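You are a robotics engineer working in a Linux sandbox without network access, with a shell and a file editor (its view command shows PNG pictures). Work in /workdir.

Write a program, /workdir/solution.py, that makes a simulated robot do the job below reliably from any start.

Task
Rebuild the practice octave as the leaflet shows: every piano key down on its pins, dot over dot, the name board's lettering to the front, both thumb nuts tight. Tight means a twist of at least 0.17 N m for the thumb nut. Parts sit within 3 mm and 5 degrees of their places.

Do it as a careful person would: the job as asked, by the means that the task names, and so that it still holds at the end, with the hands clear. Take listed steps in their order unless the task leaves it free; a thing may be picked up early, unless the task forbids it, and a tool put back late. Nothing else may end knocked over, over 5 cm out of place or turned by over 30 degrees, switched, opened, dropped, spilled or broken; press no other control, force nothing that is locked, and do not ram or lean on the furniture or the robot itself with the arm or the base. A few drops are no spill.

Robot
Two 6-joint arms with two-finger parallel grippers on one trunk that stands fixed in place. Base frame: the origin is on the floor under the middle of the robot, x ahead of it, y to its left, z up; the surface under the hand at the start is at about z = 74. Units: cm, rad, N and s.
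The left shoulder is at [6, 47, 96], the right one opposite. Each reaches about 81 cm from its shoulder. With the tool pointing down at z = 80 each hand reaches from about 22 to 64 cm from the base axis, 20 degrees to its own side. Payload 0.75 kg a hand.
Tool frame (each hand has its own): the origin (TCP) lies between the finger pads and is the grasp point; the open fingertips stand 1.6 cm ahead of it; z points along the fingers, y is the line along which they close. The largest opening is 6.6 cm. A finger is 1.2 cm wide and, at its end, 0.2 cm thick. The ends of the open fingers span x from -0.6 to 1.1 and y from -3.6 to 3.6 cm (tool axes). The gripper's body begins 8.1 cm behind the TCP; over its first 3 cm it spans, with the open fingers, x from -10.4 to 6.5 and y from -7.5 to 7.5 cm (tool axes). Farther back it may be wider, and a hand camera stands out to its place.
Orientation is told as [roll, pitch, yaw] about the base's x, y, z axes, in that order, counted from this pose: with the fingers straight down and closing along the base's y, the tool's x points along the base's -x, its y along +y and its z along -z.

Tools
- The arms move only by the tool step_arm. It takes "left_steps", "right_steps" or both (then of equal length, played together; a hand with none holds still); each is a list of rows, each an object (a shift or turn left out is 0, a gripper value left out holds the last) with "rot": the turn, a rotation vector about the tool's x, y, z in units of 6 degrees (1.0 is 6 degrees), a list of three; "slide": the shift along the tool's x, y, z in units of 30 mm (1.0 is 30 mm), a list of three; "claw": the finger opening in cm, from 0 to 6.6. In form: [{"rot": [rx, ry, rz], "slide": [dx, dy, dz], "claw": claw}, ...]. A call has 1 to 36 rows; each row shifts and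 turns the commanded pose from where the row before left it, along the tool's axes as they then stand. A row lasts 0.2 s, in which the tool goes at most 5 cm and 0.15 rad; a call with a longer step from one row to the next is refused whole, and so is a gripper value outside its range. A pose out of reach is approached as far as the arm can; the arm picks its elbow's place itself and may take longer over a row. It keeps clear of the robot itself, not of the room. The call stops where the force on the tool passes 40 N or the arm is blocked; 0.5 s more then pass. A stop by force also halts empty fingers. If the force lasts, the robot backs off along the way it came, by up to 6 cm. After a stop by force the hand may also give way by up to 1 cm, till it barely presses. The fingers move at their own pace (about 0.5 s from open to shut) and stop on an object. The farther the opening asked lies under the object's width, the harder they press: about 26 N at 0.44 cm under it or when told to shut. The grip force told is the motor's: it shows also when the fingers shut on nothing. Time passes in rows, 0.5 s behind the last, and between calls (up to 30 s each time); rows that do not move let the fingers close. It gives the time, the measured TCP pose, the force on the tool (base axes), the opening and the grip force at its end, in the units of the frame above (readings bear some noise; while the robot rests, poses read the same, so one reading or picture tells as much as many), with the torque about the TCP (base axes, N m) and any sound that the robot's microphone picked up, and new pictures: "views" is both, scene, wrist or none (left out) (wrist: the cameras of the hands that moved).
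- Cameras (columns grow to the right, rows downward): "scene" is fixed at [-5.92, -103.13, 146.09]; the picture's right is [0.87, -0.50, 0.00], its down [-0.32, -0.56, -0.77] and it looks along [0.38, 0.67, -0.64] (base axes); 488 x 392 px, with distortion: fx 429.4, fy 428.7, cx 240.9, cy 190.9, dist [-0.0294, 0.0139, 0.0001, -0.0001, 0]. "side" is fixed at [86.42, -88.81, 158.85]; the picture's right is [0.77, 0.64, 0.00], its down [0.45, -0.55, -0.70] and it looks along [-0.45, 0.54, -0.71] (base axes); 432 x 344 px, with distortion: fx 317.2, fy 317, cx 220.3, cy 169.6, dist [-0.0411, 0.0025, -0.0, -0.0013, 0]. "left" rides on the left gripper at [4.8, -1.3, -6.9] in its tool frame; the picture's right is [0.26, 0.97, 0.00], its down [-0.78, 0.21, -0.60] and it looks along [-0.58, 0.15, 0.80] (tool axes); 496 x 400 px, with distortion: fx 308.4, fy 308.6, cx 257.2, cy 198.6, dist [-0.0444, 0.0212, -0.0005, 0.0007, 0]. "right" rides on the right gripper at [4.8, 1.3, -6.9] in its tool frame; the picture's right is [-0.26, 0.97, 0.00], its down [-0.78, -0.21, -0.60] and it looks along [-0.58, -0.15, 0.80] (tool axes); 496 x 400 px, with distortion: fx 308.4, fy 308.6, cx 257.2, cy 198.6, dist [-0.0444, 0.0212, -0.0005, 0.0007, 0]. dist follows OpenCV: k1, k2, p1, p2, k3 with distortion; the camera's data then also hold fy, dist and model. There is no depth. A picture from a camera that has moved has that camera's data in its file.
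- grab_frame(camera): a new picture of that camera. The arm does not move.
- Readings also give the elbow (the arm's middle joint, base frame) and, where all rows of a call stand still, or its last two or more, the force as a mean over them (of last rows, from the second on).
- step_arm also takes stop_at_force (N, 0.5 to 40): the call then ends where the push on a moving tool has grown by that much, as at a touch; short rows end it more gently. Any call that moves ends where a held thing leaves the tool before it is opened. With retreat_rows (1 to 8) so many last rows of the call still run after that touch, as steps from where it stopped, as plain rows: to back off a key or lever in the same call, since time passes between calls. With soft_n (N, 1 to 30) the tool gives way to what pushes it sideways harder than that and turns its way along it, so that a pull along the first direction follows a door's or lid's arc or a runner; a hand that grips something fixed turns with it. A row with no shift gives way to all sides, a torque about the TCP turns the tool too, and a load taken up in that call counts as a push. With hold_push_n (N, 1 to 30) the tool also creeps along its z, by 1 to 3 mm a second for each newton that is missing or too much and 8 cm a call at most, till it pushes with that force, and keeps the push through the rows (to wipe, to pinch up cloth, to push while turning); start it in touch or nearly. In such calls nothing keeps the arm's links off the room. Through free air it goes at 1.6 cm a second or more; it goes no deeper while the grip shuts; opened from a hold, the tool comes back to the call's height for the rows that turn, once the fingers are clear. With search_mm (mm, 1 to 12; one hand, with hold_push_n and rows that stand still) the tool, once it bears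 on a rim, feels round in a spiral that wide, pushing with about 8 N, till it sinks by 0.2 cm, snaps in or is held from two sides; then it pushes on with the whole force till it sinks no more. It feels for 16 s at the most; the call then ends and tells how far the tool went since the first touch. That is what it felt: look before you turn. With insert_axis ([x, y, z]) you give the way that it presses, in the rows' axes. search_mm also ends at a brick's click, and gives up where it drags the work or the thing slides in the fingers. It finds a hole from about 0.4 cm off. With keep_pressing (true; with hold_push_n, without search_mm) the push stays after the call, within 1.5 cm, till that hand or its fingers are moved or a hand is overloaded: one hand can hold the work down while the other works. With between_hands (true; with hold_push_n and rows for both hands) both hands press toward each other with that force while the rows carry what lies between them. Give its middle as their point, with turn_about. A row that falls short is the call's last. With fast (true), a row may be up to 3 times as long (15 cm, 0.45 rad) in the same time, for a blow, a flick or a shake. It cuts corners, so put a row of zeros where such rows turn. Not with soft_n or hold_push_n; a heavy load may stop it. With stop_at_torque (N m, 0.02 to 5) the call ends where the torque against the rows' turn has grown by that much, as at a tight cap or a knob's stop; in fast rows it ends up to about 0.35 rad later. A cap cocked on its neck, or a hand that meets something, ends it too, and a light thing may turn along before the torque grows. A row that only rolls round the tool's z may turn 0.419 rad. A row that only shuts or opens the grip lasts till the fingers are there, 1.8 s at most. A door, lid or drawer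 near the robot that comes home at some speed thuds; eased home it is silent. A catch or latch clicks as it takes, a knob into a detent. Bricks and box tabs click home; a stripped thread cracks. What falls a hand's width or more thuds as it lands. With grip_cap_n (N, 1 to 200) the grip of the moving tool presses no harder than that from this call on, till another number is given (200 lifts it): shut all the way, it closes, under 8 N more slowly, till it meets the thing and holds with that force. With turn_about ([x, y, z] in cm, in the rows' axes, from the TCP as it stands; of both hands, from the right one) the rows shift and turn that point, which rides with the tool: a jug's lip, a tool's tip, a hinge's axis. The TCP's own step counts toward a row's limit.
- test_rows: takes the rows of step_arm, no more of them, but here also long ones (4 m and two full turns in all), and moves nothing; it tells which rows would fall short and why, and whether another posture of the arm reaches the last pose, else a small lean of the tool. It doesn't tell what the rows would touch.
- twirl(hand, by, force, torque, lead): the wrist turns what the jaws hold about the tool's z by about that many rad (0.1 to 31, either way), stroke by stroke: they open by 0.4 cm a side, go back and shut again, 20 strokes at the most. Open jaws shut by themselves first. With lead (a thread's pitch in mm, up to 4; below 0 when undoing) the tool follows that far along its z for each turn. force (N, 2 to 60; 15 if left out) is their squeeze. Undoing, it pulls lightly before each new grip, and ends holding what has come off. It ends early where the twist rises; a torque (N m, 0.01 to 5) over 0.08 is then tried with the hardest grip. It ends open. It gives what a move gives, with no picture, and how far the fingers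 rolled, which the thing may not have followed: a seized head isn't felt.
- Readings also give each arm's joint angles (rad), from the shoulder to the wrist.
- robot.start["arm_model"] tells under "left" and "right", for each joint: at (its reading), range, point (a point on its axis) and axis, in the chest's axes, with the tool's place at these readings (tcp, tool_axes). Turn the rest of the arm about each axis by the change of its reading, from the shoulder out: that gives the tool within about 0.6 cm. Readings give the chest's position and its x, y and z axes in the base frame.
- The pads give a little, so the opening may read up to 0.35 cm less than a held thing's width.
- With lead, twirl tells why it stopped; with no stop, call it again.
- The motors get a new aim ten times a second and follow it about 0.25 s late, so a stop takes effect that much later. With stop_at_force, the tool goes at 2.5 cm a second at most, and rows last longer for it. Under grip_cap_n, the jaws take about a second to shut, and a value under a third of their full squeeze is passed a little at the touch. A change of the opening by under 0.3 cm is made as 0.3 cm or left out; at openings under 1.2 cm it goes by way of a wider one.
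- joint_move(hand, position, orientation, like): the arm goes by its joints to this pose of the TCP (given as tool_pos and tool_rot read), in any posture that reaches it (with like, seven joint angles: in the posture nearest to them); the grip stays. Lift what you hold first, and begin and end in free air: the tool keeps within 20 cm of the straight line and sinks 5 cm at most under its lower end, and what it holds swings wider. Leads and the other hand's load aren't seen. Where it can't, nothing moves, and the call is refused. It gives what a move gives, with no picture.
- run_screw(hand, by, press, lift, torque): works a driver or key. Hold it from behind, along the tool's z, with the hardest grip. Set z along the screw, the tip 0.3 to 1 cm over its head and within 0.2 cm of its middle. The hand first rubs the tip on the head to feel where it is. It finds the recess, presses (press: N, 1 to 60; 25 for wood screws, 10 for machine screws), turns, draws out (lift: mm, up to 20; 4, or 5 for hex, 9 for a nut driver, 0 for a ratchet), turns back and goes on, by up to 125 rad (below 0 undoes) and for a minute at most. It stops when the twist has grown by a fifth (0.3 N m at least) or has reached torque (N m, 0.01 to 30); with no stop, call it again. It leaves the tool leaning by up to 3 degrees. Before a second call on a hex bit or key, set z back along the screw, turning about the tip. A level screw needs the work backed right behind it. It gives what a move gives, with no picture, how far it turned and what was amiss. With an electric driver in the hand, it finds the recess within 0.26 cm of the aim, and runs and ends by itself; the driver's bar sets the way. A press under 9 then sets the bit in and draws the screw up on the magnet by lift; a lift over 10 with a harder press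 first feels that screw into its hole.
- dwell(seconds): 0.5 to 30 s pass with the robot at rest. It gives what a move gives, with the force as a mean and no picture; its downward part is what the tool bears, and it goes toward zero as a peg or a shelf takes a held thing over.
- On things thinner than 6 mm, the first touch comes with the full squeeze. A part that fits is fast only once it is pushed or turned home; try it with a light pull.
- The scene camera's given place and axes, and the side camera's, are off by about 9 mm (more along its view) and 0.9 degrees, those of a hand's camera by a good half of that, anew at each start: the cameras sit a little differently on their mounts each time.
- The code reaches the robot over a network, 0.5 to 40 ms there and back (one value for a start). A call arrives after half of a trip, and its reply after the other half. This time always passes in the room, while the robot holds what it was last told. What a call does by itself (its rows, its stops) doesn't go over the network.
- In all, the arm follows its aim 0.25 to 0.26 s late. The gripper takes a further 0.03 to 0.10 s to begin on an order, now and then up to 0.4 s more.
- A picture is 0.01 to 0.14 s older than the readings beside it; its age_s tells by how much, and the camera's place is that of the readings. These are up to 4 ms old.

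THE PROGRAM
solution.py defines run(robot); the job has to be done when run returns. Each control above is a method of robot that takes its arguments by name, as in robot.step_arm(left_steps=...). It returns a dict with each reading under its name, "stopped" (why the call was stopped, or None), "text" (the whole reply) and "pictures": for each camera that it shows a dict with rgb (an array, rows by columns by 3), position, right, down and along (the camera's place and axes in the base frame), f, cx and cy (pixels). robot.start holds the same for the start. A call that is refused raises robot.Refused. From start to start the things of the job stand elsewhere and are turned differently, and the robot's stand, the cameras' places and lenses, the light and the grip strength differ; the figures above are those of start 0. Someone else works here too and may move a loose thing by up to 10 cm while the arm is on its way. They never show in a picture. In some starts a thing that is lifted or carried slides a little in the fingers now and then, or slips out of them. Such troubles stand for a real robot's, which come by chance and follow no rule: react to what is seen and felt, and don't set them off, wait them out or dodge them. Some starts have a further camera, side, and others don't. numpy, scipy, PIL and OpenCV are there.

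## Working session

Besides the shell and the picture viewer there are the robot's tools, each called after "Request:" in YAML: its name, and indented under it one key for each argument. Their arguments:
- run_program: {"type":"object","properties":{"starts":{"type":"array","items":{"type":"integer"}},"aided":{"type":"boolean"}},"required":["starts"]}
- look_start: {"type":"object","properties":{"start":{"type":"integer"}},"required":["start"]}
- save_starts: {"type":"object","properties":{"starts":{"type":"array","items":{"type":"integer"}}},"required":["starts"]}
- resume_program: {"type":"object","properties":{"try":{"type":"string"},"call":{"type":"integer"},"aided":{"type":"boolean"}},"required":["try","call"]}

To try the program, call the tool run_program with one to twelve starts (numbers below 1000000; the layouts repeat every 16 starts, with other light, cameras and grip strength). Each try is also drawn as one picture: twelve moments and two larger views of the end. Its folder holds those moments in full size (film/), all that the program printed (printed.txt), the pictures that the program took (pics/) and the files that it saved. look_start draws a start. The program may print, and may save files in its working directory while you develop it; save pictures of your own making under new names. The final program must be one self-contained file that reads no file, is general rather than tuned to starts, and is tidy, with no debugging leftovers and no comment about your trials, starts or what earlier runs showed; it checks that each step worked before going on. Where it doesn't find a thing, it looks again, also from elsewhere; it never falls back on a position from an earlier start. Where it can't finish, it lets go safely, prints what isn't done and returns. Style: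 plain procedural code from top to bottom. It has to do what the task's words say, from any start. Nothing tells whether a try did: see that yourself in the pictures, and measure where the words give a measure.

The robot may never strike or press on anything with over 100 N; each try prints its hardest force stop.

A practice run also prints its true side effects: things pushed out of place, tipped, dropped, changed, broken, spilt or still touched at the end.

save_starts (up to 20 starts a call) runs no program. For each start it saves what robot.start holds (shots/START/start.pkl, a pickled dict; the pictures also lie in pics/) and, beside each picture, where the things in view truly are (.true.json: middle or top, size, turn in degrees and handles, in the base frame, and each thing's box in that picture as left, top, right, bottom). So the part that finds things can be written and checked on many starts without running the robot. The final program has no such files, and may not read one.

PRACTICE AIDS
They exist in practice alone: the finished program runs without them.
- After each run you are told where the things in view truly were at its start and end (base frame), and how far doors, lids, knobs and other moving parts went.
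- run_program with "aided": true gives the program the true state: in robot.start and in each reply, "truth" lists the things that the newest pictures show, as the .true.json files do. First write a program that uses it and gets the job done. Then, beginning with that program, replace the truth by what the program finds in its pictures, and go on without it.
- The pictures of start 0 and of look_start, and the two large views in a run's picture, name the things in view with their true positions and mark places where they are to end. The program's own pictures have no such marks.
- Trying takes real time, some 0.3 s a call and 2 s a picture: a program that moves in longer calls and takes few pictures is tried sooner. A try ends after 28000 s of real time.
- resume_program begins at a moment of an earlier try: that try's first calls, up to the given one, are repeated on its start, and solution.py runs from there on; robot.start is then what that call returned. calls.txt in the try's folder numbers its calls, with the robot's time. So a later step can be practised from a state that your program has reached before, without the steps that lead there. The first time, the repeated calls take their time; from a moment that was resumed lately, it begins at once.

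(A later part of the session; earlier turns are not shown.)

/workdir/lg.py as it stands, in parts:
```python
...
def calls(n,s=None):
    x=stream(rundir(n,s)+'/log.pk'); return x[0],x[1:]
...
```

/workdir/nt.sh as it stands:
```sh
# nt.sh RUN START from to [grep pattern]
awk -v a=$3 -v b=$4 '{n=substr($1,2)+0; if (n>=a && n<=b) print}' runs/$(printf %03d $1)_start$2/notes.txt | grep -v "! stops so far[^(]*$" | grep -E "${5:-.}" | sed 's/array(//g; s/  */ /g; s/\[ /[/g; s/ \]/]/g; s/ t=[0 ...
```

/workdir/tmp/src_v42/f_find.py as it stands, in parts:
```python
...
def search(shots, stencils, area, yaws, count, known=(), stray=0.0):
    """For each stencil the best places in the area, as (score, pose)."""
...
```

```bash
cd /workdir && cat calls.py && python calls.py 42 184 713 803 | cut -c1-260
```

```text
import sys; from lg import *
np.set_printoptions(precision=3,suppress=True,linewidth=200)
s,L=calls(sys.argv[1],sys.argv[2])
for e in L:
    n=e['n']
    if not int(sys.argv[3])<=n<=int(sys.argv[4]): continue
    r=e['r']; side=[k for k in ('left','right') if k+'_steps' in e['args'] or e['args'].get('hand')==k][0]
    rows=e['args'].get(side+'_steps',[]); sl=sum((np.array(x.get('slide',[0,0,0]))*3 for x in rows),np.zeros(3))
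    extra=[l for l in r['text'].split('\n') if not l.startswith(('left_','right_','chest','time_s','left joints','right joints'))]
    print(n,e['name'][:5],side[0],len(rows),sl.round(2),r[side+'_tool_pos'],r[side+'_tool_rot'],'F',r[side+'_contact_force'],'M',r[side+'_moment'],r[side+'_grip_width'],*( [r[side+'_joint angles']] if len(sys.argv)>5 else []),*extra)
713 step_ r 1 [0. 0. 0.] [46.28, -6.25, 83.4] [-0.028, -0.028, 3.025] F [1.5, 1.3, 1.0] M [-0.11, 0.14, -0.03] 3.64
714 step_ r 4 [-0.05  0.2   0.24] [46.27, -6.49, 83.01] [-0.018, -0.032, 3.02] F [-8.0, -7.6, -1.7] M [0.2, -0.12, -0.03] 3.64
715 step_ r 1 [0. 0. 0.] [46.29, -6.49, 83.01] [-0.017, -0.029, 3.02] F [1.5, 0.9, 0.4] M [-0.12, 0.18, 0.04] 2.27
716 step_ r 36 [ 0.06  0.01 -0.01] [46.07, -6.63, 82.97] [0.033, 0.009, 0.96] F [1.2, 1.4, 2.6] M [-0.26, 0.28, 0.04] 2.23
717 step_ r 36 [ 0.03 -0.01  0.04] [46.01, -6.47, 82.98] [-0.004, 0.037, -0.569] F [3.4, 4.0, 0.0] M [-0.01, 0.1, -0.1] 2.23 stopped in row 28 (right hand): the torque grew by the amount asked; the commanded pose is now the measured one
718 step_ r 2 [0. 0. 0.] [46.0, -6.46, 82.98] [-0.005, 0.036, -0.58] F [-5.0, -5.9, -0.6] M [0.19, -0.04, 0.18] 2.23
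719 step_ r 2 [0. 0. 0.] [45.99, -6.45, 82.97] [-0.007, 0.035, -0.619] F [-2.7, -3.6, -1.1] M [0.11, 0.01, 0.2] 2.23
720 step_ r 2 [0. 0. 0.] [45.98, -6.44, 82.97] [-0.007, 0.035, -0.657] F [-2.5, -3.2, -0.2] M [0.15, 0.02, 0.21] 2.23
721 step_ r 2 [0. 0. 0.] [45.96, -6.43, 82.96] [-0.011, 0.035, -0.696] F [-7.8, -8.5, 0.0] M [0.26, -0.15, 0.22] 2.23
722 step_ r 2 [0. 0. 0.] [45.93, -6.4, 82.96] [-0.01, 0.035, -0.74] F [6.1, 5.9, 1.6] M [-0.11, 0.19, 0.23] 2.27
723 step_ r 2 [0. 0. 0.] [45.91, -6.35, 82.95] [-0.012, 0.033, -0.777] F [-6.3, -6.2, -0.1] M [0.2, -0.11, 0.21] 2.27
724 step_ r 2 [0. 0. 0.] [45.88, -6.32, 82.95] [-0.014, 0.033, -0.819] F [1.4, 2.3, -0.1] M [-0.14, 0.11, 0.22] 2.3
725 step_ r 2 [0. 0. 0.] [45.85, -6.28, 82.97] [-0.014, 0.033, -0.861] F [2.2, 2.3, -0.2] M [-0.19, 0.09, 0.22] 2.3
726 step_ r 1 [0. 0. 0.] [45.86, -6.29, 82.97] [-0.016, 0.033, -0.874] F [-1.2, -1.0, -0.7] M [0.1, -0.04, 0.0] 3.71
727 step_ r 32 [ 0.27  0.32 -1.89] [46.29, -6.19, 83.59] [-0.033, -0.023, 3.035] F [12.9, 13.4, -1.1] M [-0.09, 0.17, -0.02] 3.71
728 step_ r 1 [0. 0. 0.] [46.28, -6.2, 83.59] [-0.033, -0.023, 3.035] F [13.4, 12.8, -0.9] M [-0.07, 0.16, -0.03] 3.71
729 step_ r 4 [-0.09  0.34  0.49] [46.21, -6.52, 83.42] [-0.025, -0.03, 3.023] F [3.2, 3.0, -1.8] M [-0.13, -0.01, -0.02] 3.71
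730 step_ r 4 [-0.02  0.04  0.36] [46.27, -6.48, 83.54] [-0.026, -0.028, 3.023] F [3.2, 3.1, -0.8] M [-0.12, 0.11, 0.05] 3.71
731 step_ r 4 [-0.07  0.08  0.48] [46.31, -6.47, 83.19] [-0.024, -0.028, 3.019] F [-1.8, -1.8, 0.3] M [-0.02, -0.02, -0.01] 3.71
732 step_ r 4 [-0.09  0.08  0.11] [46.2, -6.53, 82.96] [-0.019, -0.033, 3.02] F [-0.7, -1.0, -1.0] M [-0.08, 0.04, 0.0] 3.71
733 step_ r 1 [0. 0. 0.] [46.2, -6.52, 82.96] [-0.021, -0.033, 3.02] F [-2.6, -3.3, -0.1] M [0.12, -0.02, 0.01] 2.38
734 step_ r 36 [0.   0.   0.07] [46.29, -6.54, 82.97] [-0.019, -0.03, 2.986] F [1.9, 1.3, 0.8] M [0.06, -0.06, -0.14] 2.41 stopped in row 3 (right hand): the torque grew by the amount asked; the commanded pose is now the measured one
735 step_ r 2 [0. 0. 0.] [46.28, -6.54, 82.97] [-0.019, -0.03, 2.978] F [2.9, 3.3, 0.8] M [-0.01, -0.12, 0.2] 2.41
736 step_ r 2 [0. 0. 0.] [46.27, -6.54, 82.96] [-0.017, -0.031, 2.937] F [6.3, 5.4, 3.0] M [-0.15, 0.0, 0.21] 2.41
737 step_ r 2 [0. 0. 0.] [46.3, -6.55, 82.96] [-0.016, -0.031, 2.892] F [8.1, 7.7, 3.0] M [-0.12, 0.18, 0.15] 2.41
738 step_ r 2 [0. 0. 0.] [46.29, -6.56, 82.96] [-0.016, -0.031, 2.859] F [4.7, 4.4, 1.9] M [-0.09, -0.06, 0.15] 2.38
739 step_ r 2 [0. 0. 0.] [46.3, -6.58, 82.96] [-0.014, -0.033, 2.804] F [-5.8, -5.3, -0.1] M [0.08, -0.23, -0.03] 2.38
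740 step_ r 1 [0. 0. 0.] [46.29, -6.56, 82.97] [-0.014, -0.033, 2.804] F [-4.1, -5.0, 0.0] M [0.18, -0.09, 0.04] 3.74
741 step_ r 5 [ 0.09 -0.46 -1.81] [46.3, -6.33, 83.28] [-0.03, -0.032, 3.039] F [7.5, 7.5, -2.4] M [0.07, -0.17, 0.0] 3.74
742 step_ r 1 [0. 0. 0.] [46.3, -6.37, 83.3] [-0.028, -0.029, 3.039] F [14.1, 13.8, -2.6] M [-0.07, 0.15, -0.01] 3.74
743 step_ r 4 [-0.09  0.22  0.22] [46.24, -6.57, 82.98] [-0.019, -0.03, 3.028] F [3.1, 3.6, -2.7] M [0.13, -0.12, 0.01] 3.74
744 step_ r 1 [0. 0. 0.] [46.23, -6.53, 83.0] [-0.021, -0.028, 3.028] F [11.6, 11.0, 0.4] M [-0.07, 0.24, 0.06] 2.38
745 step_ r 36 [0.01 0.   0.08] [46.31, -6.54, 83.01] [-0.023, -0.026, 3.014] F [2.9, 1.9, -0.1] M [-0.08, 0.17, -0.03] 2.38 stopped in row 3 (right hand): the torque grew by the amount asked; the commanded pose is now the measured one
746 step_ r 2 [0. 0. 0.] [46.35, -6.54, 83.0] [-0.021, -0.025, 2.995] F [9.6, 8.8, 3.1] M [-0.12, 0.22, 0.2] 2.38
747 step_ r 2 [0. 0. 0.] [46.4, -6.57, 82.99] [-0.021, -0.024, 2.958] F [7.0, 4.7, 1.1] M [-0.19, 0.05, 0.23] 2.38
748 step_ r 2 [0. 0. 0.] [46.47, -6.61, 83.01] [-0.021, -0.024, 2.909] F [6.3, 5.9, 1.6] M [-0.2, 0.05, 0.1] 2.3
749 step_ r 2 [0. 0. 0.] [46.5, -6.66, 83.06] [-0.019, -0.026, 2.861] F [-9.0, -11.2, 0.1] M [0.22, -0.25, -0.03] 2.27
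750 step_ r 2 [0. 0. 0.] [46.57, -6.69, 83.04] [-0.019, -0.026, 2.817] F [11.0, 7.9, 4.1] M [-0.26, 0.1, 0.02] 2.23
751 step_ r 1 [0. 0. 0.] [46.37, -6.62, 82.95] [-0.018, -0.031, 2.817] F [8.7, 6.6, 1.5] M [-0.12, 0.07, 0.04] 3.64
752 step_ r 5 [ 0.08 -0.44 -1.79] [46.23, -6.45, 83.41] [-0.023, -0.031, 3.028] F [5.1, 4.2, -2.6] M [-0.03, 0.13, -0.02] 3.64
753 step_ r 1 [0. 0. 0.] [46.23, -6.45, 83.44] [-0.022, -0.03, 3.028] F [5.6, 5.0, -3.1] M [-0.05, 0.13, -0.01] 3.64
754 step_ r 4 [-0.07  0.13  0.32] [46.2, -6.57, 82.91] [-0.024, -0.032, 3.019] F [4.3, 2.7, -3.4] M [0.2, -0.11, -0.04] 3.64
755 step_ r 1 [0. 0. 0.] [46.2, -6.56, 82.93] [-0.024, -0.032, 3.021] F [2.8, 2.8, -2.4] M [0.15, -0.02, 0.01] 2.38
756 step_ r 36 [0.01 0.01 0.08] [46.2, -6.57, 82.94] [-0.023, -0.032, 2.991] F [2.3, 1.8, -0.1] M [0.01, 0.0, -0.16] 2.41 stopped in row 3 (right hand): the torque grew by the amount asked; the commanded pose is now the measured one
757 step_ r 2 [0. 0. 0.] [46.2, -6.57, 82.94] [-0.023, -0.031, 2.983] F [-5.1, -5.1, 0.0] M [0.23, -0.09, 0.18] 2.38
758 step_ r 2 [0. 0. 0.] [46.21, -6.57, 82.94] [-0.019, -0.03, 2.939] F [-2.7, -2.7, 0.7] M [0.07, -0.01, 0.15] 2.41
759 step_ r 2 [0. 0. 0.] [46.21, -6.57, 82.94] [-0.019, -0.031, 2.899] F [2.9, 3.3, 0.9] M [-0.04, -0.11, 0.18] 2.41
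760 step_ r 2 [0. 0. 0.] [46.2, -6.58, 82.94] [-0.017, -0.033, 2.857] F [2.9, 2.5, 0.7] M [-0.06, -0.09, 0.15] 2.41
761 step_ r 2 [0. 0. 0.] [46.2, -6.58, 82.94] [-0.016, -0.033, 2.81] F [-1.7, -2.8, -0.2] M [0.11, 0.04, 0.07] 2.38
762 step_ r 1 [0. 0. 0.] [46.2, -6.59, 82.95] [-0.016, -0.033, 2.803] F [-5.6, -5.2, -0.8] M [0.15, -0.14, -0.02] 3.78
763 step_ r 5 [ 0.17 -0.5  -1.85] [46.3, -6.39, 83.35] [-0.029, -0.028, 3.033] F [3.3, 3.2, -2.4] M [0.02, 0.04, 0.07] 3.78
764 step_ r 1 [0. 0. 0.] [46.31, -6.38, 83.38] [-0.029, -0.028, 3.033] F [3.8, 3.4, -3.2] M [0.04, 0.03, -0.01] 3.78
765 step_ r 4 [-0.1   0.17  0.24] [46.29, -6.45, 83.4] [-0.026, -0.027, 3.026] F [2.6, 2.0, -1.7] M [-0.06, 0.0, -0.02] 3.78
766 step_ r 4 [-0.09  0.12  0.3 ] [46.33, -6.39, 83.54] [-0.028, -0.028, 3.021] F [10.4, 9.8, -0.7] M [-0.18, 0.09, 0.02] 3.78
767 step_ r 4 [-0.13  0.2   0.43] [46.23, -6.52, 83.25] [-0.024, -0.03, 3.021] F [3.3, 4.0, 0.0] M [-0.06, 0.04, -0.02] 3.78
768 step_ r 4 [-0.04  0.04  0.16] [46.13, -6.6, 83.18] [-0.019, -0.036, 3.021] F [-5.9, -5.3, -2.2] M [0.18, -0.11, -0.04] 3.78
769 step_ r 1 [0. 0. 0.] [46.11, -6.57, 83.2] [-0.019, -0.036, 3.021] F [-6.4, -6.2, 0.2] M [0.2, -0.18, 0.01] 2.38
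770 step_ r 36 [-0.06 -0.01  0.09] [46.17, -6.58, 83.18] [-0.019, -0.035, 2.993] F [0.8, 0.1, -0.2] M [0.14, -0.06, -0.11] 2.38 stopped in row 3 (right hand): the torque grew by the amount asked; the commanded pose is now the measured one
771 step_ r 2 [0. 0. 0.] [46.17, -6.58, 83.18] [-0.019, -0.033, 2.974] F [6.3, 6.0, 2.3] M [-0.12, 0.17, 0.18] 2.38
772 step_ r 2 [0. 0. 0.] [46.17, -6.58, 83.18] [-0.018, -0.035, 2.937] F [3.3, 3.1, 1.0] M [-0.01, -0.07, 0.18] 2.41
773 step_ r 2 [0. 0. 0.] [46.18, -6.58, 83.17] [-0.018, -0.035, 2.895] F [7.5, 6.8, 1.6] M [-0.15, 0.18, 0.14] 2.41
774 step_ r 2 [0. 0. 0.] [46.18, -6.58, 83.17] [-0.016, -0.037, 2.856] F [1.9, 3.0, 0.6] M [-0.09, -0.06, 0.18] 2.41
775 step_ r 2 [0. 0. 0.] [46.21, -6.59, 83.16] [-0.014, -0.036, 2.808] F [7.6, 7.8, 2.9] M [-0.1, 0.19, 0.11] 2.38
776 step_ r 1 [0. 0. 0.] [46.2, -6.59, 83.15] [-0.014, -0.037, 2.8] F [7.0, 5.1, 0.6] M [-0.07, 0.14, 0.04] 3.78
777 step_ r 5 [ 0.2  -0.51 -1.63] [46.34, -6.29, 83.61] [-0.033, -0.026, 3.03] F [10.7, 10.5, -1.8] M [-0.15, 0.03, 0.02] 3.78
778 step_ r 1 [0. 0. 0.] [46.33, -6.3, 83.62] [-0.033, -0.026, 3.03] F [9.9, 11.2, -1.0] M [-0.13, 0.04, -0.02] 3.78
779 step_ r 4 [-0.14  0.33  0.5 ] [46.1, -6.68, 83.12] [-0.015, -0.033, 3.021] F [-5.3, -5.6, -4.3] M [0.08, -0.21, 0.05] 3.78
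780 step_ r 4 [ 0.01 -0.02  0.05] [46.2, -6.59, 83.21] [-0.023, -0.03, 3.023] F [7.0, 6.6, -2.1] M [-0.1, 0.01, -0.01] 3.78
781 step_ r 4 [-0.03  0.02  0.13] [46.14, -6.55, 83.23] [-0.025, -0.033, 3.019] F [-3.3, -2.8, -2.6] M [0.04, -0.15, -0.02] 3.78
782 step_ r 4 [0.01 0.04 0.15] [46.17, -6.52, 83.4] [-0.025, -0.033, 3.019] F [-9.8, -7.7, -1.8] M [0.18, -0.18, 0.01] 3.78
783 step_ r 1 [0. 0. 0.] [46.19, -6.55, 83.44] [-0.023, -0.031, 3.019] F [10.8, 11.0, 5.1] M [-0.27, 0.31, -0.02] 2.38
784 step_ r 36 [0.01 0.05 0.24] [46.2, -6.56, 83.45] [-0.023, -0.032, 2.993] F [2.2, 2.7, 0.6] M [-0.04, 0.1, -0.15] 2.38 stopped in row 3 (right hand): the torque grew by the amount asked; the commanded pose is now the measured one
785 step_ r 2 [0. 0. 0.] [46.2, -6.56, 83.45] [-0.021, -0.031, 2.983] F [5.1, 3.8, 0.9] M [-0.12, 0.17, 0.2] 2.38
786 step_ r 2 [0. 0. 0.] [46.21, -6.57, 83.44] [-0.019, -0.03, 2.941] F [6.7, 6.6, 2.4] M [-0.15, 0.16, 0.2] 2.38
787 step_ r 2 [0. 0. 0.] [46.21, -6.57, 83.44] [-0.019, -0.031, 2.905] F [2.0, 0.6, 0.2] M [-0.07, -0.06, 0.22] 2.38
788 step_ r 2 [0. 0. 0.] [46.21, -6.57, 83.44] [-0.017, -0.033, 2.866] F [0.9, 1.5, 0.4] M [-0.1, -0.12, 0.14] 2.38
789 step_ r 2 [0. 0. 0.] [46.25, -6.61, 83.46] [-0.016, -0.032, 2.819] F [7.3, 6.2, 2.3] M [-0.14, 0.18, 0.12] 2.38
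790 step_ r 2 [0. 0. 0.] [46.27, -6.63, 83.46] [-0.014, -0.035, 2.764] F [1.6, 0.3, -0.1] M [-0.11, -0.05, -0.02] 2.34
791 step_ r 1 [0. 0. 0.] [46.26, -6.63, 83.45] [-0.014, -0.035, 2.764] F [6.0, 4.4, 1.3] M [0.0, 0.18, -0.01] 3.74
792 step_ r 5 [ 0.19 -0.43 -1.35] [46.33, -6.47, 83.48] [-0.03, -0.026, 3.033] F [4.7, 4.8, -3.4] M [0.06, 0.04, 0.01] 3.74
793 step_ r 1 [0. 0. 0.] [46.33, -6.47, 83.51] [-0.031, -0.026, 3.034] F [3.8, 4.0, -2.5] M [0.04, 0.01, -0.01] 3.74
794 step_ r 4 [-0.11  0.13  0.38] [46.29, -6.49, 83.62] [-0.026, -0.026, 3.025] F [-0.4, -0.2, -2.2] M [-0.08, -0.06, -0.02] 3.74
795 step_ r 4 [-0.11  0.14  0.51] [46.26, -6.45, 83.43] [-0.026, -0.03, 3.021] F [-4.2, -4.0, -2.3] M [0.11, -0.04, -0.04] 3.74
796 step_ r 4 [-0.07  0.15  0.32] [46.19, -6.6, 83.2] [-0.022, -0.033, 3.023] F [-8.2, -8.3, -2.5] M [0.17, -0.14, -0.03] 3.74
797 step_ r 4 [-0.01  0.01  0.11] [46.24, -6.46, 83.02] [-0.026, -0.033, 3.017] F [4.5, 5.2, -1.2] M [0.0, 0.02, 0.0] 3.74
798 step_ r 1 [0. 0. 0.] [46.27, -6.54, 82.98] [-0.024, -0.033, 3.023] F [12.6, 12.3, 3.5] M [-0.22, 0.13, 0.12] 2.38
799 step_ r 36 [0.06 0.03 0.05] [46.79, -7.01, 83.02] [-0.005, -0.033, 2.463] F [3.9, 3.8, 1.5] M [0.01, 0.05, -0.08] 2.12 stopped in row 11 (right hand): the torque grew by the amount asked; the commanded pose is now the measured one
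800 step_ r 2 [0. 0. 0.] [46.78, -7.0, 83.02] [-0.005, -0.032, 2.45] F [-5.6, -5.2, -0.2] M [0.22, -0.11, 0.29] 2.12
801 step_ r 2 [0. 0. 0.] [46.77, -7.02, 83.02] [-0.004, -0.03, 2.417] F [7.8, 5.8, 4.4] M [0.06, 0.01, 0.47] 2.12
802 step_ r 1 [0. 0. 0.] [46.77, -6.92, 82.98] [-0.005, -0.033, 2.391] F [8.2, 9.6, 0.7] M [-0.12, 0.12, 0.07] 3.53
803 step_ r 8 [-0.31 -0.67 -7.83] [46.95, -6.69, 90.27] [-0.03, -0.033, 2.402] F [-4.2, -3.1, -3.1] M [0.11, -0.06, 0.01] 3.53
```

```bash
cd /workdir && cat src/d_arm.py && grep -n "def set_fingers" -A22 src/*.py && grep -n "def let_go" -A22 src/*.py && grep -n "def holds" -A62 src/*.py
```

```text
# ---------------------------------------------------------------- the arms

UPPER_ARM, FOREARM, HAND, ELBOW_LEAN = 30.594, 30.0, 20.0, 0.1974
REACH = UPPER_ARM + FOREARM - 0.15
JOINT_LOW = np.array([-2.0, -1.2, 0.0, -2.2, 0.0, -3.0])
JOINT_HIGH = np.array([2.0, 1.185, 2.9, 2.2, 2.15, 3.0])
FRICTION = np.array([0.0026, 0.005, 0.0068, 0.0018, 0.0026, 0.0024])
TOUCH = 4.0  # N; friction alone shows less than this upward


def tool_poses(arm, q):
    """Tool poses for rows of six joint angles."""
    upper, fore = q[:, 1] + ELBOW_LEAN, q[:, 1] + q[:, 2]
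    out = UPPER_ARM * np.sin(upper) + FOREARM * np.sin(fore)
    wrist = np.c_[out * np.cos(q[:, 0]), out * np.sin(q[:, 0]), UPPER_ARM * np.cos(upper) + FOREARM * np.cos(fore)]
    poses = np.tile(np.eye(4), (len(q), 1, 1))
    poses[:, :3, :3] = (Rotation.from_euler("ZY", np.c_[q[:, 0], fore]) * Rotation.from_euler("ZYZ", q[:, 3:])).as_matrix()
    poses[:, :3, 3] = arm.shoulder + wrist + HAND * poses[:, :3, 2]
    return poses


def wrists(arm, poses):
    return poses[:, :3, 3] - HAND * poses[:, :3, 2] - arm.shoulder


def joints_for(arm, poses):
    """Joint angles for these tool poses; a wrist that is too far out is drawn in."""
    poses = np.reshape(poses, (-1, 4, 4))
    wrist = wrists(arm, poses)
    span = np.clip(np.linalg.norm(wrist, axis=1), 1.0, UPPER_ARM + FOREARM - 0.01)
    line = np.arctan2(np.hypot(wrist[:, 0], wrist[:, 1]), wrist[:, 2])
    upper = line - np.arccos((span ** 2 + UPPER_ARM ** 2 - FOREARM ** 2) / (2 * span * UPPER_ARM))
    fore = line + np.arccos((span ** 2 + FOREARM ** 2 - UPPER_ARM ** 2) / (2 * span * FOREARM))
    heading = np.arctan2(wrist[:, 1], wrist[:, 0])
    rest = Rotation.from_euler("ZY", np.c_[heading, fore]).inv().as_matrix() @ poses[:, :3, :3]
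    return np.c_[heading, upper - ELBOW_LEAN, fore - upper + ELBOW_LEAN, np.arctan2(rest[:, 1, 2], rest[:, 0, 2]),
                 np.arccos(np.clip(rest[:, 2, 2], -1, 1)), np.arctan2(rest[:, 2, 1], -rest[:, 2, 0])]


def spare_reach(arm, poses, bend=0.25):
    """How many cm each pose lies inside the arm's reach; below zero where a joint cannot take it or the wrist is bent less."""
    poses = np.reshape(poses, (-1, 4, 4))
    q = joints_for(arm, poses) - arm.offsets
    room = np.minimum(q - JOINT_LOW - bend * np.eye(6)[4], JOINT_HIGH - q).min(1)
    return np.minimum(REACH - np.linalg.norm(wrists(arm, poses), axis=1), 40 * room)


def hand_pose(position, yaw=0.0, pitch=0.0, roll=0.0):
    return pose(position, Rotation.from_euler("xyz", [roll, pitch, yaw]).as_matrix() @ DOWN)


def lean_and_yaw(arm, a):
    """A tool pose as a lean from straight down and a yaw, the latter counted as the wrist is wound."""
    axis = np.cross(-Z, a[:3, 2])
    lean = axis / max(norm(axis), 1e-9) * np.arctan2(norm(axis), -a[2, 2])
    upright = turn(-lean) @ a[:3, :3] @ DOWN
    q = joints_for(arm, a)[0]
    wound = q[0] - q[5] - q[3] * np.cos(q[4])
    return lean, wound + (np.arctan2(upright[1, 0], upright[0, 0]) - wound + np.pi) % (2 * np.pi) - np.pi


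def route(arm, stations, pace=1.0):
    """Poses, one a row, on straight lines through the stations."""
    poses = []
    for a, b in zip(stations, stations[1:]):
        (lean, yaw), (next_lean, next_yaw) = lean_and_yaw(arm, a), lean_and_yaw(arm, b)
        angle = np.hypot(norm(next_lean - lean), next_yaw - yaw)
        count = int(max(norm(b[:3, 3] - a[:3, 3]) / 3.6, angle / 0.115) / pace) + 1
        for share in np.arange(1, count + 1) / count:
            matrix = turn(lean + share * (next_lean - lean)) @ turn(Z * (yaw + share * (next_yaw - yaw))) @ DOWN
            poses.append(pose(a[:3, 3] + share * (b[:3, 3] - a[:3, 3]), matrix))
    return np.array(poses)


def sag(q):
    """How far the arm's own weight draws each joint past its aim."""
    fore = q[:, 1] + q[:, 2]
    hand = np.sin(fore) * np.cos(q[:, 4]) + np.cos(fore) * np.sin(q[:, 4]) * np.cos(q[:, 3])
    levers = np.c_[np.sin(q[:, 1] + ELBOW_LEAN), np.sin(fore), hand]
    return levers @ np.array([[0, 0.0163, 0, 0, 0, 0], [0, 0.0149, 0.0063, 0, 0, 0], [0, 0.0044, 0.0065, 0, 0, 0]])


def make_arm(reply, side):
    """offsets are the errors of the joints' readings; trim is what the last picture added to them."""
    shoulder = np.add(reply["chest position"], reply["arm_model"][side]["point"][1])
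    return Record(side=side, sign=1 if side == "left" else -1, shoulder=shoulder, offsets=np.zeros(6), trim=np.eye(4),
                  aim=None, mount=None, held=None, hold=None, sweeps=0)


def other_arm(bench, arm):
    return bench.arms[bench.arms[0] is arm]


def read_arms(bench, reply):
    """Takes in the readings of a reply; arm.pose is where the tool truly is, as far as is known."""
    bench.reply = reply
    for arm in bench.arms:
        roll, pitch, yaw = reply[arm.side + "_tool_rot"]
        arm.read = hand_pose(reply[arm.side + "_tool_pos"], yaw, pitch, roll)
        arm.joints = joints_for(arm, arm.read)[0]
        arm.pose = arm.trim @ tool_poses(arm, arm.joints[None] + arm.offsets)[0]
        arm.opening = max(reply[arm.side + "_grip_width"], 0.0)
        if arm.aim is None:
            arm.aim = tool_poses(arm, arm.joints - sag(arm.joints[None]))[0]
        if arm.held:
            arm.held.pose = arm.pose @ arm.held.grip


def rows_to(arm, aims):
    """Rows that take the commanded pose through the aims."""
    rows = []
    for aim in aims:
        whole = untwist(inverse(arm.aim) @ aim)
        for left in range(int(max(norm(whole[:3]) / 4.9, norm(whole[3:]) / 0.147)) + 1, 0, -1):
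            step = untwist(inverse(arm.aim) @ aim) / left
            rows.append({"slide": (step[:3] / 3).tolist(), "rot": (step[3:] / np.radians(6)).tolist()})
            arm.aim = arm.aim @ twist(step)
    return rows


def play(bench, arm, rows, **options):
    """Plays rows; tells whether they ran to their end."""
    for first in range(0, len(rows), 36):
        try:
            read_arms(bench, bench.robot.step_arm(**{arm.side + "_steps": rows[first:first + 36]}, **options))
        except bench.robot.Refused as refusal:
            arm.aim = arm.read
            raise Setback(f"the robot refused a move: {refusal}")
        if bench.reply["stopped"]:
            arm.aim = arm.read
        check_grips(bench)
        if bench.reply["stopped"]:
            return False
    return True


def check_grips(bench):
    for arm in bench.arms:
        part = arm.held
        if part and arm.opening < 0.45 * part.width:
            arm.held = part.holder = None
            lose(part)
            raise Setback(f"the {part.name} slipped out of the hand")


def bearing(bench, arm):
    """How hard the hand bears down on something."""
    return bench.reply[arm.side + "_contact_force"][2]


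def move(bench, arm, *stations, claw=None, pace=1.0, free=True, **options):
    """Moves through true tool poses and tells whether nothing stopped it.

    Each joint is led by its sag and its friction, and the latter is taken back at the end. After a move
    through free air, what is left of the error corrects the idea of where the commanded pose lies.
    """
    path = inverse(arm.trim) @ np.array([arm.pose, *route(arm, [arm.pose, *stations], pace)])
    q = joints_for(arm, path) - arm.offsets
    droop = sag(q[1:])
    friction = FRICTION + 0.63 * np.abs(droop) * (np.arange(6) == 1)
    led = q[1:] - droop + friction * np.clip(np.diff(q, axis=0) / 0.001, -1, 1)
    rows = rows_to(arm, tool_poses(arm, np.vstack([led, led[-1], led[-1], q[-1] - droop[-1]])))
    if claw is not None:
        rows[0]["claw"] = claw
    ended = play(bench, arm, rows, **options)
    if ended and free and bearing(bench, arm) < TOUCH:
        error = gap(tool_poses(arm, q[-1:])[0], arm.read)
        size = np.abs(error / np.repeat([0.2, 0.006], 3)).max()
        arm.aim = nudged(arm.aim, error * (1 - 0.7 / max(size, 1)))
    return ended


def arrive(bench, arm, target, within=0.08, **options):
    """Moves to a pose in free air, and again till it is met; tells how far off it stays."""
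    touches = 0
    for _ in range(4):
        ended = move(bench, arm, target, **options)
        touches += max(bearing(bench, arm) // TOUCH, 0)
        if not ended or touches > 1:
            raise Setback("the hand met something")
        error = gap(target, arm.pose)
        miss = max(norm(error[:2]), abs(error[2]) / 2.2, 12 * norm(error[3:]))
        if miss < within:
            break
    return miss


def set_fingers(bench, arm, opening):
    play(bench, arm, [{"claw": float(np.clip(opening, 0, 6.6))}])
src/d_arm.py:190:def set_fingers(bench, arm, opening):
src/d_arm.py-191-    play(bench, arm, [{"claw": float(np.clip(opening, 0, 6.6))}])
src/j_hold.py:325:def let_go(bench, arm, extra):
src/j_hold.py-326-    part = arm.held
src/j_hold.py-327-    arm.held = part.holder = None
src/j_hold.py-328-    set_fingers(bench, arm, arm.opening + extra)
src/j_hold.py-329-
src/j_hold.py-330-
src/j_hold.py-331-def set_down(bench, arm, plan=None):
src/j_hold.py-332-    """Sets what the hand holds down where it can be taken well, or else on the nearest spot that is free."""
src/j_hold.py-333-    part, side = arm.held, arm.hold.side
src/j_hold.py-334-    rest = resting(part, side)
src/j_hold.py-335-    lowest = apply(rest @ inverse(part.grip), hand_points(arm.opening + 1.2))[:, 2].min()
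src/j_hold.py-336-    hold = Record(tool=inverse(rest) @ shifted(rest @ inverse(part.grip), Z * np.clip(0.15 - lowest, 0, 1)), span=arm.opening)
src/j_hold.py-337-    if not (side or plan and has_room(bench, arm, part, plan.relay, hold, 1.2, 3, 0.8)):
src/j_hold.py-338-        plan = relay_plan(bench, part, [Record(arm=arm, hold=Record(laid=hold), cost=0)], True)
src/j_hold.py-339-    spots, costs = free_spots(bench, part, not side, arm.opening)
src/j_hold.py-340-    costs += 0.01 * np.linalg.norm(spots[:, :2, 3] - part.pose[:2, 3], axis=1) + 0.1 * (1 - spots[:, :2, 0] @ part.pose[:2, 0])
src/j_hold.py-341-    spots = [*([plan.relay] if plan else []), *spots[np.argsort(costs)] @ rest]
src/j_hold.py-342-    spot = next((spot for spot in spots if has_room(bench, arm, part, spot, hold, 1.2, 3, 0.8)), None)
src/j_hold.py-343-    if spot is None:
src/j_hold.py-344-        raise Setback(f"there is no room for the {part.name}")
src/j_hold.py-345-    make_way(bench, arm)
src/j_hold.py-346-    travel(bench, arm, shifted(spot, Z * 3) @ inverse(part.grip))
src/j_hold.py-347-    inspect(bench, arm)
src/j_hold.py:37:def holds(part, side=0):
src/j_hold.py-38-    """The ways to hold a part, the best first; some suit its fitting too."""
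src/j_hold.py-39-    yaws = np.arange(12) * np.pi / 6 if part.kind == "nut" else (0, np.pi)
src/j_hold.py-40-    pitches = (0, -0.1, 0.15, -0.2, 0.3, -0.3, -0.45, 0.45, -0.6, -0.75, -0.9)
src/j_hold.py-41-    rolls = (0,) if part.kind == "nut" else (0, *np.outer((0.15, 0.3, 0.45, 0.6, 0.7, 0.8, 0.9), (1, -1)).ravel())
src/j_hold.py-42-    found = (make_hold(part, side, *way) for way in itertools.product(part.grips + part.spare_grips, yaws, pitches, rolls))
src/j_hold.py-43-    return sorted((hold for hold in found if hold.depth > 0.35 + hold.width / 2 * abs(np.sin(hold.roll))), key=lambda hold: hold.cost)
src/j_hold.py-44-
src/j_hold.py-45-
src/j_hold.py-46-def soft_keys(bench, part):
src/j_hold.py-47-    """The fitted keys, which give way to a finger on the strip."""
src/j_hold.py-48-    return [key for key in bench.parts if key.kind in KEYS and key.base and part.kind == "strip"]
src/j_hold.py-49-
src/j_hold.py-50-
src/j_hold.py-51-def has_room(bench, arm, part, a, hold, play_room, rise, spare=0.15):
src/j_hold.py-52-    """Whether the hand can come down on the part in the pose a and go up again."""
src/j_hold.py-53-    tool = a @ hold.tool
src/j_hold.py-54-    if spare_reach(arm, [tool, shifted(tool, Z * rise)]).min() < spare:
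src/j_hold.py-55-        return False
src/j_hold.py-56-    points = apply(tool, hand_points(hold.span + play_room))
src/j_hold.py-57-    body = points[-len(BODY_POINTS):]
src/j_hold.py-58-    if body[:, 2].min() < TABLE + 1.2 or points[:, 2].min() < TABLE + 0.1:
src/j_hold.py-59-        return False
src/j_hold.py-60-    return (clearance(bench, points, [part, *soft_keys(bench, part)]) > 0.1 and clearance(bench, body, [part]) > 0.9
src/j_hold.py-61-            and clearance(bench, points - tool[:3, 2] * 2.5, [part]) > 0.1)
src/j_hold.py-62-
src/j_hold.py-63-
src/j_hold.py-64-def strain(arm, tools):
src/j_hold.py-65-    """The cost of poses for which the arm is nearly stretched out, since it is unsteady there."""
src/j_hold.py-66-    spare = spare_reach(arm, tools)
src/j_hold.py-67-    return 0.9 * np.maximum(2.2 - spare, 0) + 4 * np.maximum(0.8 - spare, 0)
src/j_hold.py-68-
src/j_hold.py-69-
src/j_hold.py-70-def fitting_ways(bench, part, spare=0.15):
src/j_hold.py-71-    """The arms and holds with which the part can be put in its place; place is on the frame."""
src/j_hold.py-72-    places = [part.place @ flat_pose(0, 0, 0, yaw) for yaw in (0, np.pi)[:1 + (part.kind in ("strip", "rail"))]]
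src/j_hold.py-73-    lowest = Z * (part.drop + 0.5 * (part.kind == "strip"))
src/j_hold.py-74-    for hold, arm, place in itertools.product([hold for hold in holds(part) if hold.suits], bench.arms, places):
src/j_hold.py-75-        a = shifted(bench.frame.pose @ place, lowest)
src/j_hold.py-76-        if has_room(bench, arm, part, a, hold, 0.4, part.entry, spare):
src/j_hold.py-77-            cost = hold.cost + abs(hold.pitch) + 2 * strain(arm, a @ hold.tool)[0]
src/j_hold.py-78-            yield Record(arm=arm, hold=hold, cost=cost, place=place, relay=None)
src/j_hold.py-79-
src/j_hold.py-80-
src/j_hold.py-81-def free_spots(bench, part, passing, breadth):
src/j_hold.py-82-    """Poses where the part could be set down, and what each costs: on the table or, in passing, on the shelf."""
src/j_hold.py-83-    outlines = [footprint(thing.form, thing.last_seen, 4.0) if thing.pose is None else footprint(thing.form, thing.pose)
src/j_hold.py-84-                for thing in bench.things if thing is not part and not (thing.pose is None and thing.last_seen is None)]
src/j_hold.py-85-    room = cv2.distanceTransform(uncovered(bench.worktop, outlines), cv2.DIST_L2, 5) * CELL
src/j_hold.py-86-    yaws = np.arange(12) * np.pi / 6
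src/j_hold.py-87-    spots = np.array([flat_pose(x, y, TABLE, yaw) for x in range(24, 57, 3) for y in range(-75, 58, 3) for yaw in yaws])
src/j_hold.py-88-    spine = spots[:, None, :2, 3] + spots[:, None, :2, 0] * np.linspace(part.form.low[0], part.form.high[0], 11)[:, None]
src/j_hold.py-89-    free = room[cells_at(spine)].min(1).clip(0, 8) - breadth / 2
src/j_hold.py-90-    shelf = [flat_pose(SHELF_EDGE - 5 - abs(np.cos(yaw)) * part.form.high[0], 0, SHELF, yaw) for yaw in yaws[[2, 3, 4, 8, 9, 10]]]
src/j_hold.py-91-    shelf = [a for a in shelf if clearance(bench, apply(a, part_points(part)), [part, bench.platform]) > 2 and passing]
src/j_hold.py-92-    shelf_cost = 0.3 if part.kind in KEYS else 4.0
src/j_hold.py-93-    return np.reshape([*spots[free > 1.3], *shelf], (-1, 4, 4)), np.r_[0.1 + 1.8 / free[free > 1.3] ** 2, [shelf_cost] * len(shelf)]
src/j_hold.py-94-
src/j_hold.py-95-
src/j_hold.py-96-def relay_plan(bench, part, picks, passing):
src/j_hold.py-97-    """The cheapest way to set the part down so that it can be taken anew for its fitting."""
src/j_hold.py-98-    fits = sorted(fitting_ways(bench, part), key=lambda way: way.cost)[:10]
src/j_hold.py-99-    spots, costs = free_spots(bench, part, passing, part.width)
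```

```bash
cd /workdir && cat > tmp/nutstat.py <<'EOF'
import glob,re,sys
import numpy as np
for d in sorted(glob.glob('runs/0[234]*_start*')):
    run=int(d.split('/')[1][:3])
    if run<30 or run in (34,35): continue
    try: L=open(d+'/notes.txt').read().split('\n')
    except: continue
    nuts=[];cur=None
    for l in L:
        if '== thumb nut' in l: cur=[];nuts.append(cur)
        if cur is None: continue
        if ' turned ' in l: cur.append([])
        m=re.search(r' tight (\S+) (\S+)',l)
        if m and cur: cur[-1].append((float(m[1]),float(m[2])))
    out=[]
    for n in nuts:
        g=[x for x in n if x]
        if g: out.append('%2d '%len(n)+' '.join('%.2f/%.2f'%(np.mean(sorted([0]+[t for t,_ in x])[-2:]),x[0][1]) for x in g))
    if out: print(d[5:],' | '.join(out))
EOF
python tmp/nutstat.py
```

```text
030_start120  9 0.32/2.23 |  9 0.32/2.23
030_start121 10 0.29/2.24 0.30/2.23 | 16 0.28/2.24 0.22/2.33 0.14/2.36 0.14/2.36 0.28/2.30 0.17/2.36 0.14/2.35 0.31/2.30
030_start122  9 0.34/2.23 | 10 0.19/2.36 0.32/2.21
030_start123  9 0.33/2.23 |  9 0.31/2.22
030_start124  9 0.31/2.24 |  9 0.32/2.24
030_start125 10 0.32/2.26 |  9 0.30/2.22
030_start126  9 0.34/2.20 |  9 0.29/2.20
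030_start127  9 0.30/2.23 |  9 0.33/2.25
030_start128  9 0.31/2.20 |  9 0.34/2.24
030_start130  9 0.32/2.22 |  9 0.30/2.22
031_start131  9 0.35/2.23 |  9 0.30/2.20
031_start132  9 0.34/2.21 |  9 0.31/2.21
031_start133  9 0.30/2.22 |  9 0.32/2.33
031_start134  9 0.30/2.21 |  9 0.31/2.21
031_start135  9 0.29/2.24 |  9 0.30/2.24
031_start136  9 0.29/2.24 |  9 0.30/2.24
031_start137  9 0.32/2.30 |  9 0.33/2.23
031_start138  9 0.33/2.21 |  9 0.33/2.24
031_start139  9 0.32/2.22 |  9 0.30/2.22
031_start140 10 0.29/2.20 |  9 0.30/2.20
031_start141  9 0.30/2.24 |  9 0.32/2.24
032_start143  9 0.29/2.24 |  9 0.29/2.22
032_start144  9 0.29/2.21 |  9 0.32/2.21
032_start146 10 0.32/2.22 |  9 0.30/2.22
032_start147  9 0.30/2.21 |  9 0.34/2.22
032_start148 10 0.25/2.38 0.33/2.34 |  9 0.31/2.22
032_start149  9 0.33/2.20 |  9 0.32/2.20
032_start150 10 0.32/2.25 |  9 0.30/2.33
032_start151  9 0.30/2.21 |  9 0.30/2.21
032_start152  9 0.31/2.21 |  9 0.31/2.21
032_start153  9 0.30/2.24 |  9 0.30/2.24
033_start154 10 0.32/2.20 |  9 0.35/2.23
033_start155  9 0.32/2.23 |  9 0.30/2.23
033_start156  9 0.32/2.21 | 10 0.35/2.30
033_start157  9 0.30/2.21 |  9 0.29/2.21
033_start158  9 0.30/2.21 |  9 0.30/2.22
033_start159  9 0.31/2.22 |  9 0.33/2.30
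033_start160  9 0.36/2.22 |  9 0.35/2.22
033_start161  9 0.34/2.20 |  9 0.30/2.24
033_start162  9 0.30/2.26 |  9 0.30/2.26
033_start167  9 0.31/2.24 |  9 0.32/2.24
036_start173 10 0.25/2.39 0.40/2.21 |  9 0.40/2.23
037_start174  9 0.39/2.29 |  9 0.39/2.22
042_start175  9 0.38/2.21 |  9 0.41/2.22
042_start176  9 0.29/2.38 |  9 0.38/2.23
042_start177  9 0.43/2.21 |  9 0.39/2.21
042_start178  9 0.35/2.24 |  9 0.33/2.24
042_start179  9 0.31/2.22 |  9 0.33/2.22
042_start180  9 0.38/2.24 |  9 0.38/2.20
042_start181  9 0.37/2.20 |  9 0.45/2.22
042_start182 10 0.28/2.22 0.33/2.22 |  9 0.35/2.22
042_start184 15 0.23/2.23 0.21/2.41 0.22/2.38 0.18/2.38 0.18/2.38 0.21/2.38 0.38/2.12 |  9 0.32/2.23
042_start189 10 0.21/2.37 0.36/2.22 |  9 0.38/2.22
042_start190  9 0.33/2.24 |  9 0.34/2.24
```

```bash
cd /workdir && cat lg.py && python - <<'EOF'
from lg import *
for s in (175,176,177,178,179,180,181,182,184,189,190):
    st,L=calls(42,s)
    f=[(e['r']['right_grasp_force'],e['r']['left_grasp_force']) for e in L if 'r' in e and e['r'] and 'right_grasp_force' in e['r']]
    f=np.array(f)
    print(s,np.percentile(f[f[:,0]>5,0],[10,50,90]),np.percentile(f[f[:,1]>5,1],[10,50,90]))
EOF
grep -n "nut" src/b_parts.py; ls runs/042_start184/pics | tail -60 | head -40
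```

```text
import pickle, glob, cv2, numpy as np
def load(n,s=None):
    d=glob.glob(f'/workdir/runs/{int(n):03d}_*'+('' if s is None else f'start{s}'))[0]
    return pickle.load(open(d+'/log.pkl','rb'))
def survey_log(s): return load(7 if s<8 else 8,s)
def bgr(p,rot=True):
    i=p['rgb'][...,::-1].copy()
    return cv2.rotate(i,cv2.ROTATE_180) if rot else i
def stream(path):
    out=[]
    with open(path,'rb') as f:
        while True:
            try: out.append(pickle.load(f))
            except EOFError: return out
def rundir(n,s=None): return glob.glob(f'/workdir/runs/{int(n):03d}_*'+('' if s in (None,'-') else f'start{s}'))[0]
def calls(n,s=None):
    x=stream(rundir(n,s)+'/log.pk'); return x[0],x[1:]
def looks(n,s=None):
    K=stream(rundir(n,s)+'/looks.pk')
    for k in K: k['shot']['picture']['rgb']=cv2.imdecode(k['shot']['picture']['rgb'],1)
    return K
175 [32.6 33.  33.4] [32.6 33.  33.4]
176 [28.6 29.  29.4] [28.62 29.1  29.3 ]
177 [31.5 32.  32.4] [31.6 32.  32.4]
178 [22.6 23.  23.3] [22.6 23.  23.4]
179 [22.6 23.  23.4] [22.6 23.  23.3]
180 [32.6 33.  33.4] [32.6 33.1 33.4]
181 [32.6 33.  33.4] [32.64 33.   33.4 ]
182 [22.7 23.  23.4] [22.6 22.9 23.4]
184 [21.6 22.  22.4] [21.7 22.  22.3]
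189 [32.6 32.9 33.3] [32.6 33.  33.4]
190 [20.6 21.  21.3] [20.6  21.   21.37]
87:def nut_solids():
110:    "nut": handling(2.47, 1.05, (0.0,), (), (2.2, 1.4, 0.55, 0.2)),
138:    if part.kind == "nut":
168:def nut_lie(a):
169:    """The pose of a nut spun about its axis till its x axis is level, and by how many quarters it is turned over about that."""
193:    parts += [make_part("thumb nut", "nut", nut_solids(), flat_pose(STUD_X, y, STUD_FOOT + 1.2, 0)) for y in (SIDE_Y, -SIDE_Y)]
746_right.json
746_right.png
752_right.json
752_right.png
762_right.json
762_right.png
769_right.json
769_right.png
784_right.json
784_right.png
798_right.json
798_right.png
810_right.json
810_right.png
821_right.json
821_right.png
835_right.json
835_right.png
850_right.json
850_right.png
862_right.json
862_right.png
864_right.json
864_right.png
867_right.json
867_right.png
871_right.json
871_right.png
873_right.json
873_right.png
875_right.json
875_right.png
877_right.json
877_right.png
881_right.json
881_right.png
888_right.json
888_right.png
895_right.json
895_right.png
```

```bash
cd /workdir && python - <<'EOF'
import cv2,numpy as np
ims=[cv2.imread(f'runs/042_start184/pics/{n}_right.png') for n in (746,784,810)]
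cv2.imwrite('tmp/a.png',np.hstack([cv2.resize(i[100:330,150:380],None,fx=2,fy=2,interpolation=cv2.INTER_CUBIC) for i in ims]))
EOF
W=200 ./nt.sh 42 176 0 100000 "SETBACK"; sed -n 87,96p src/b_parts.py
```

```text
[99] SETBACK the orange key is not where it was
[398] SETBACK the hand met something
def nut_solids():
    return [rod(0, 0, 1.235, (0.47, 1.45), "brass", 16), rod(0, 0, 0.68, (0, 0.47), "brass", 16),
            mark(0, 0, 0.32, 1.45, "hole"), mark(0, 0, 0.32, 0.015, "hole")]


def handling(width, depth, grips, spare_grips, heights):
    """How a kind of part is handled.

    It is held so deep, for its fitting at one of the grips along it. Over its place it clears the frame at the
    first height, clears its pins at the second and is let go at the third, or higher by no more than the fourth.
```

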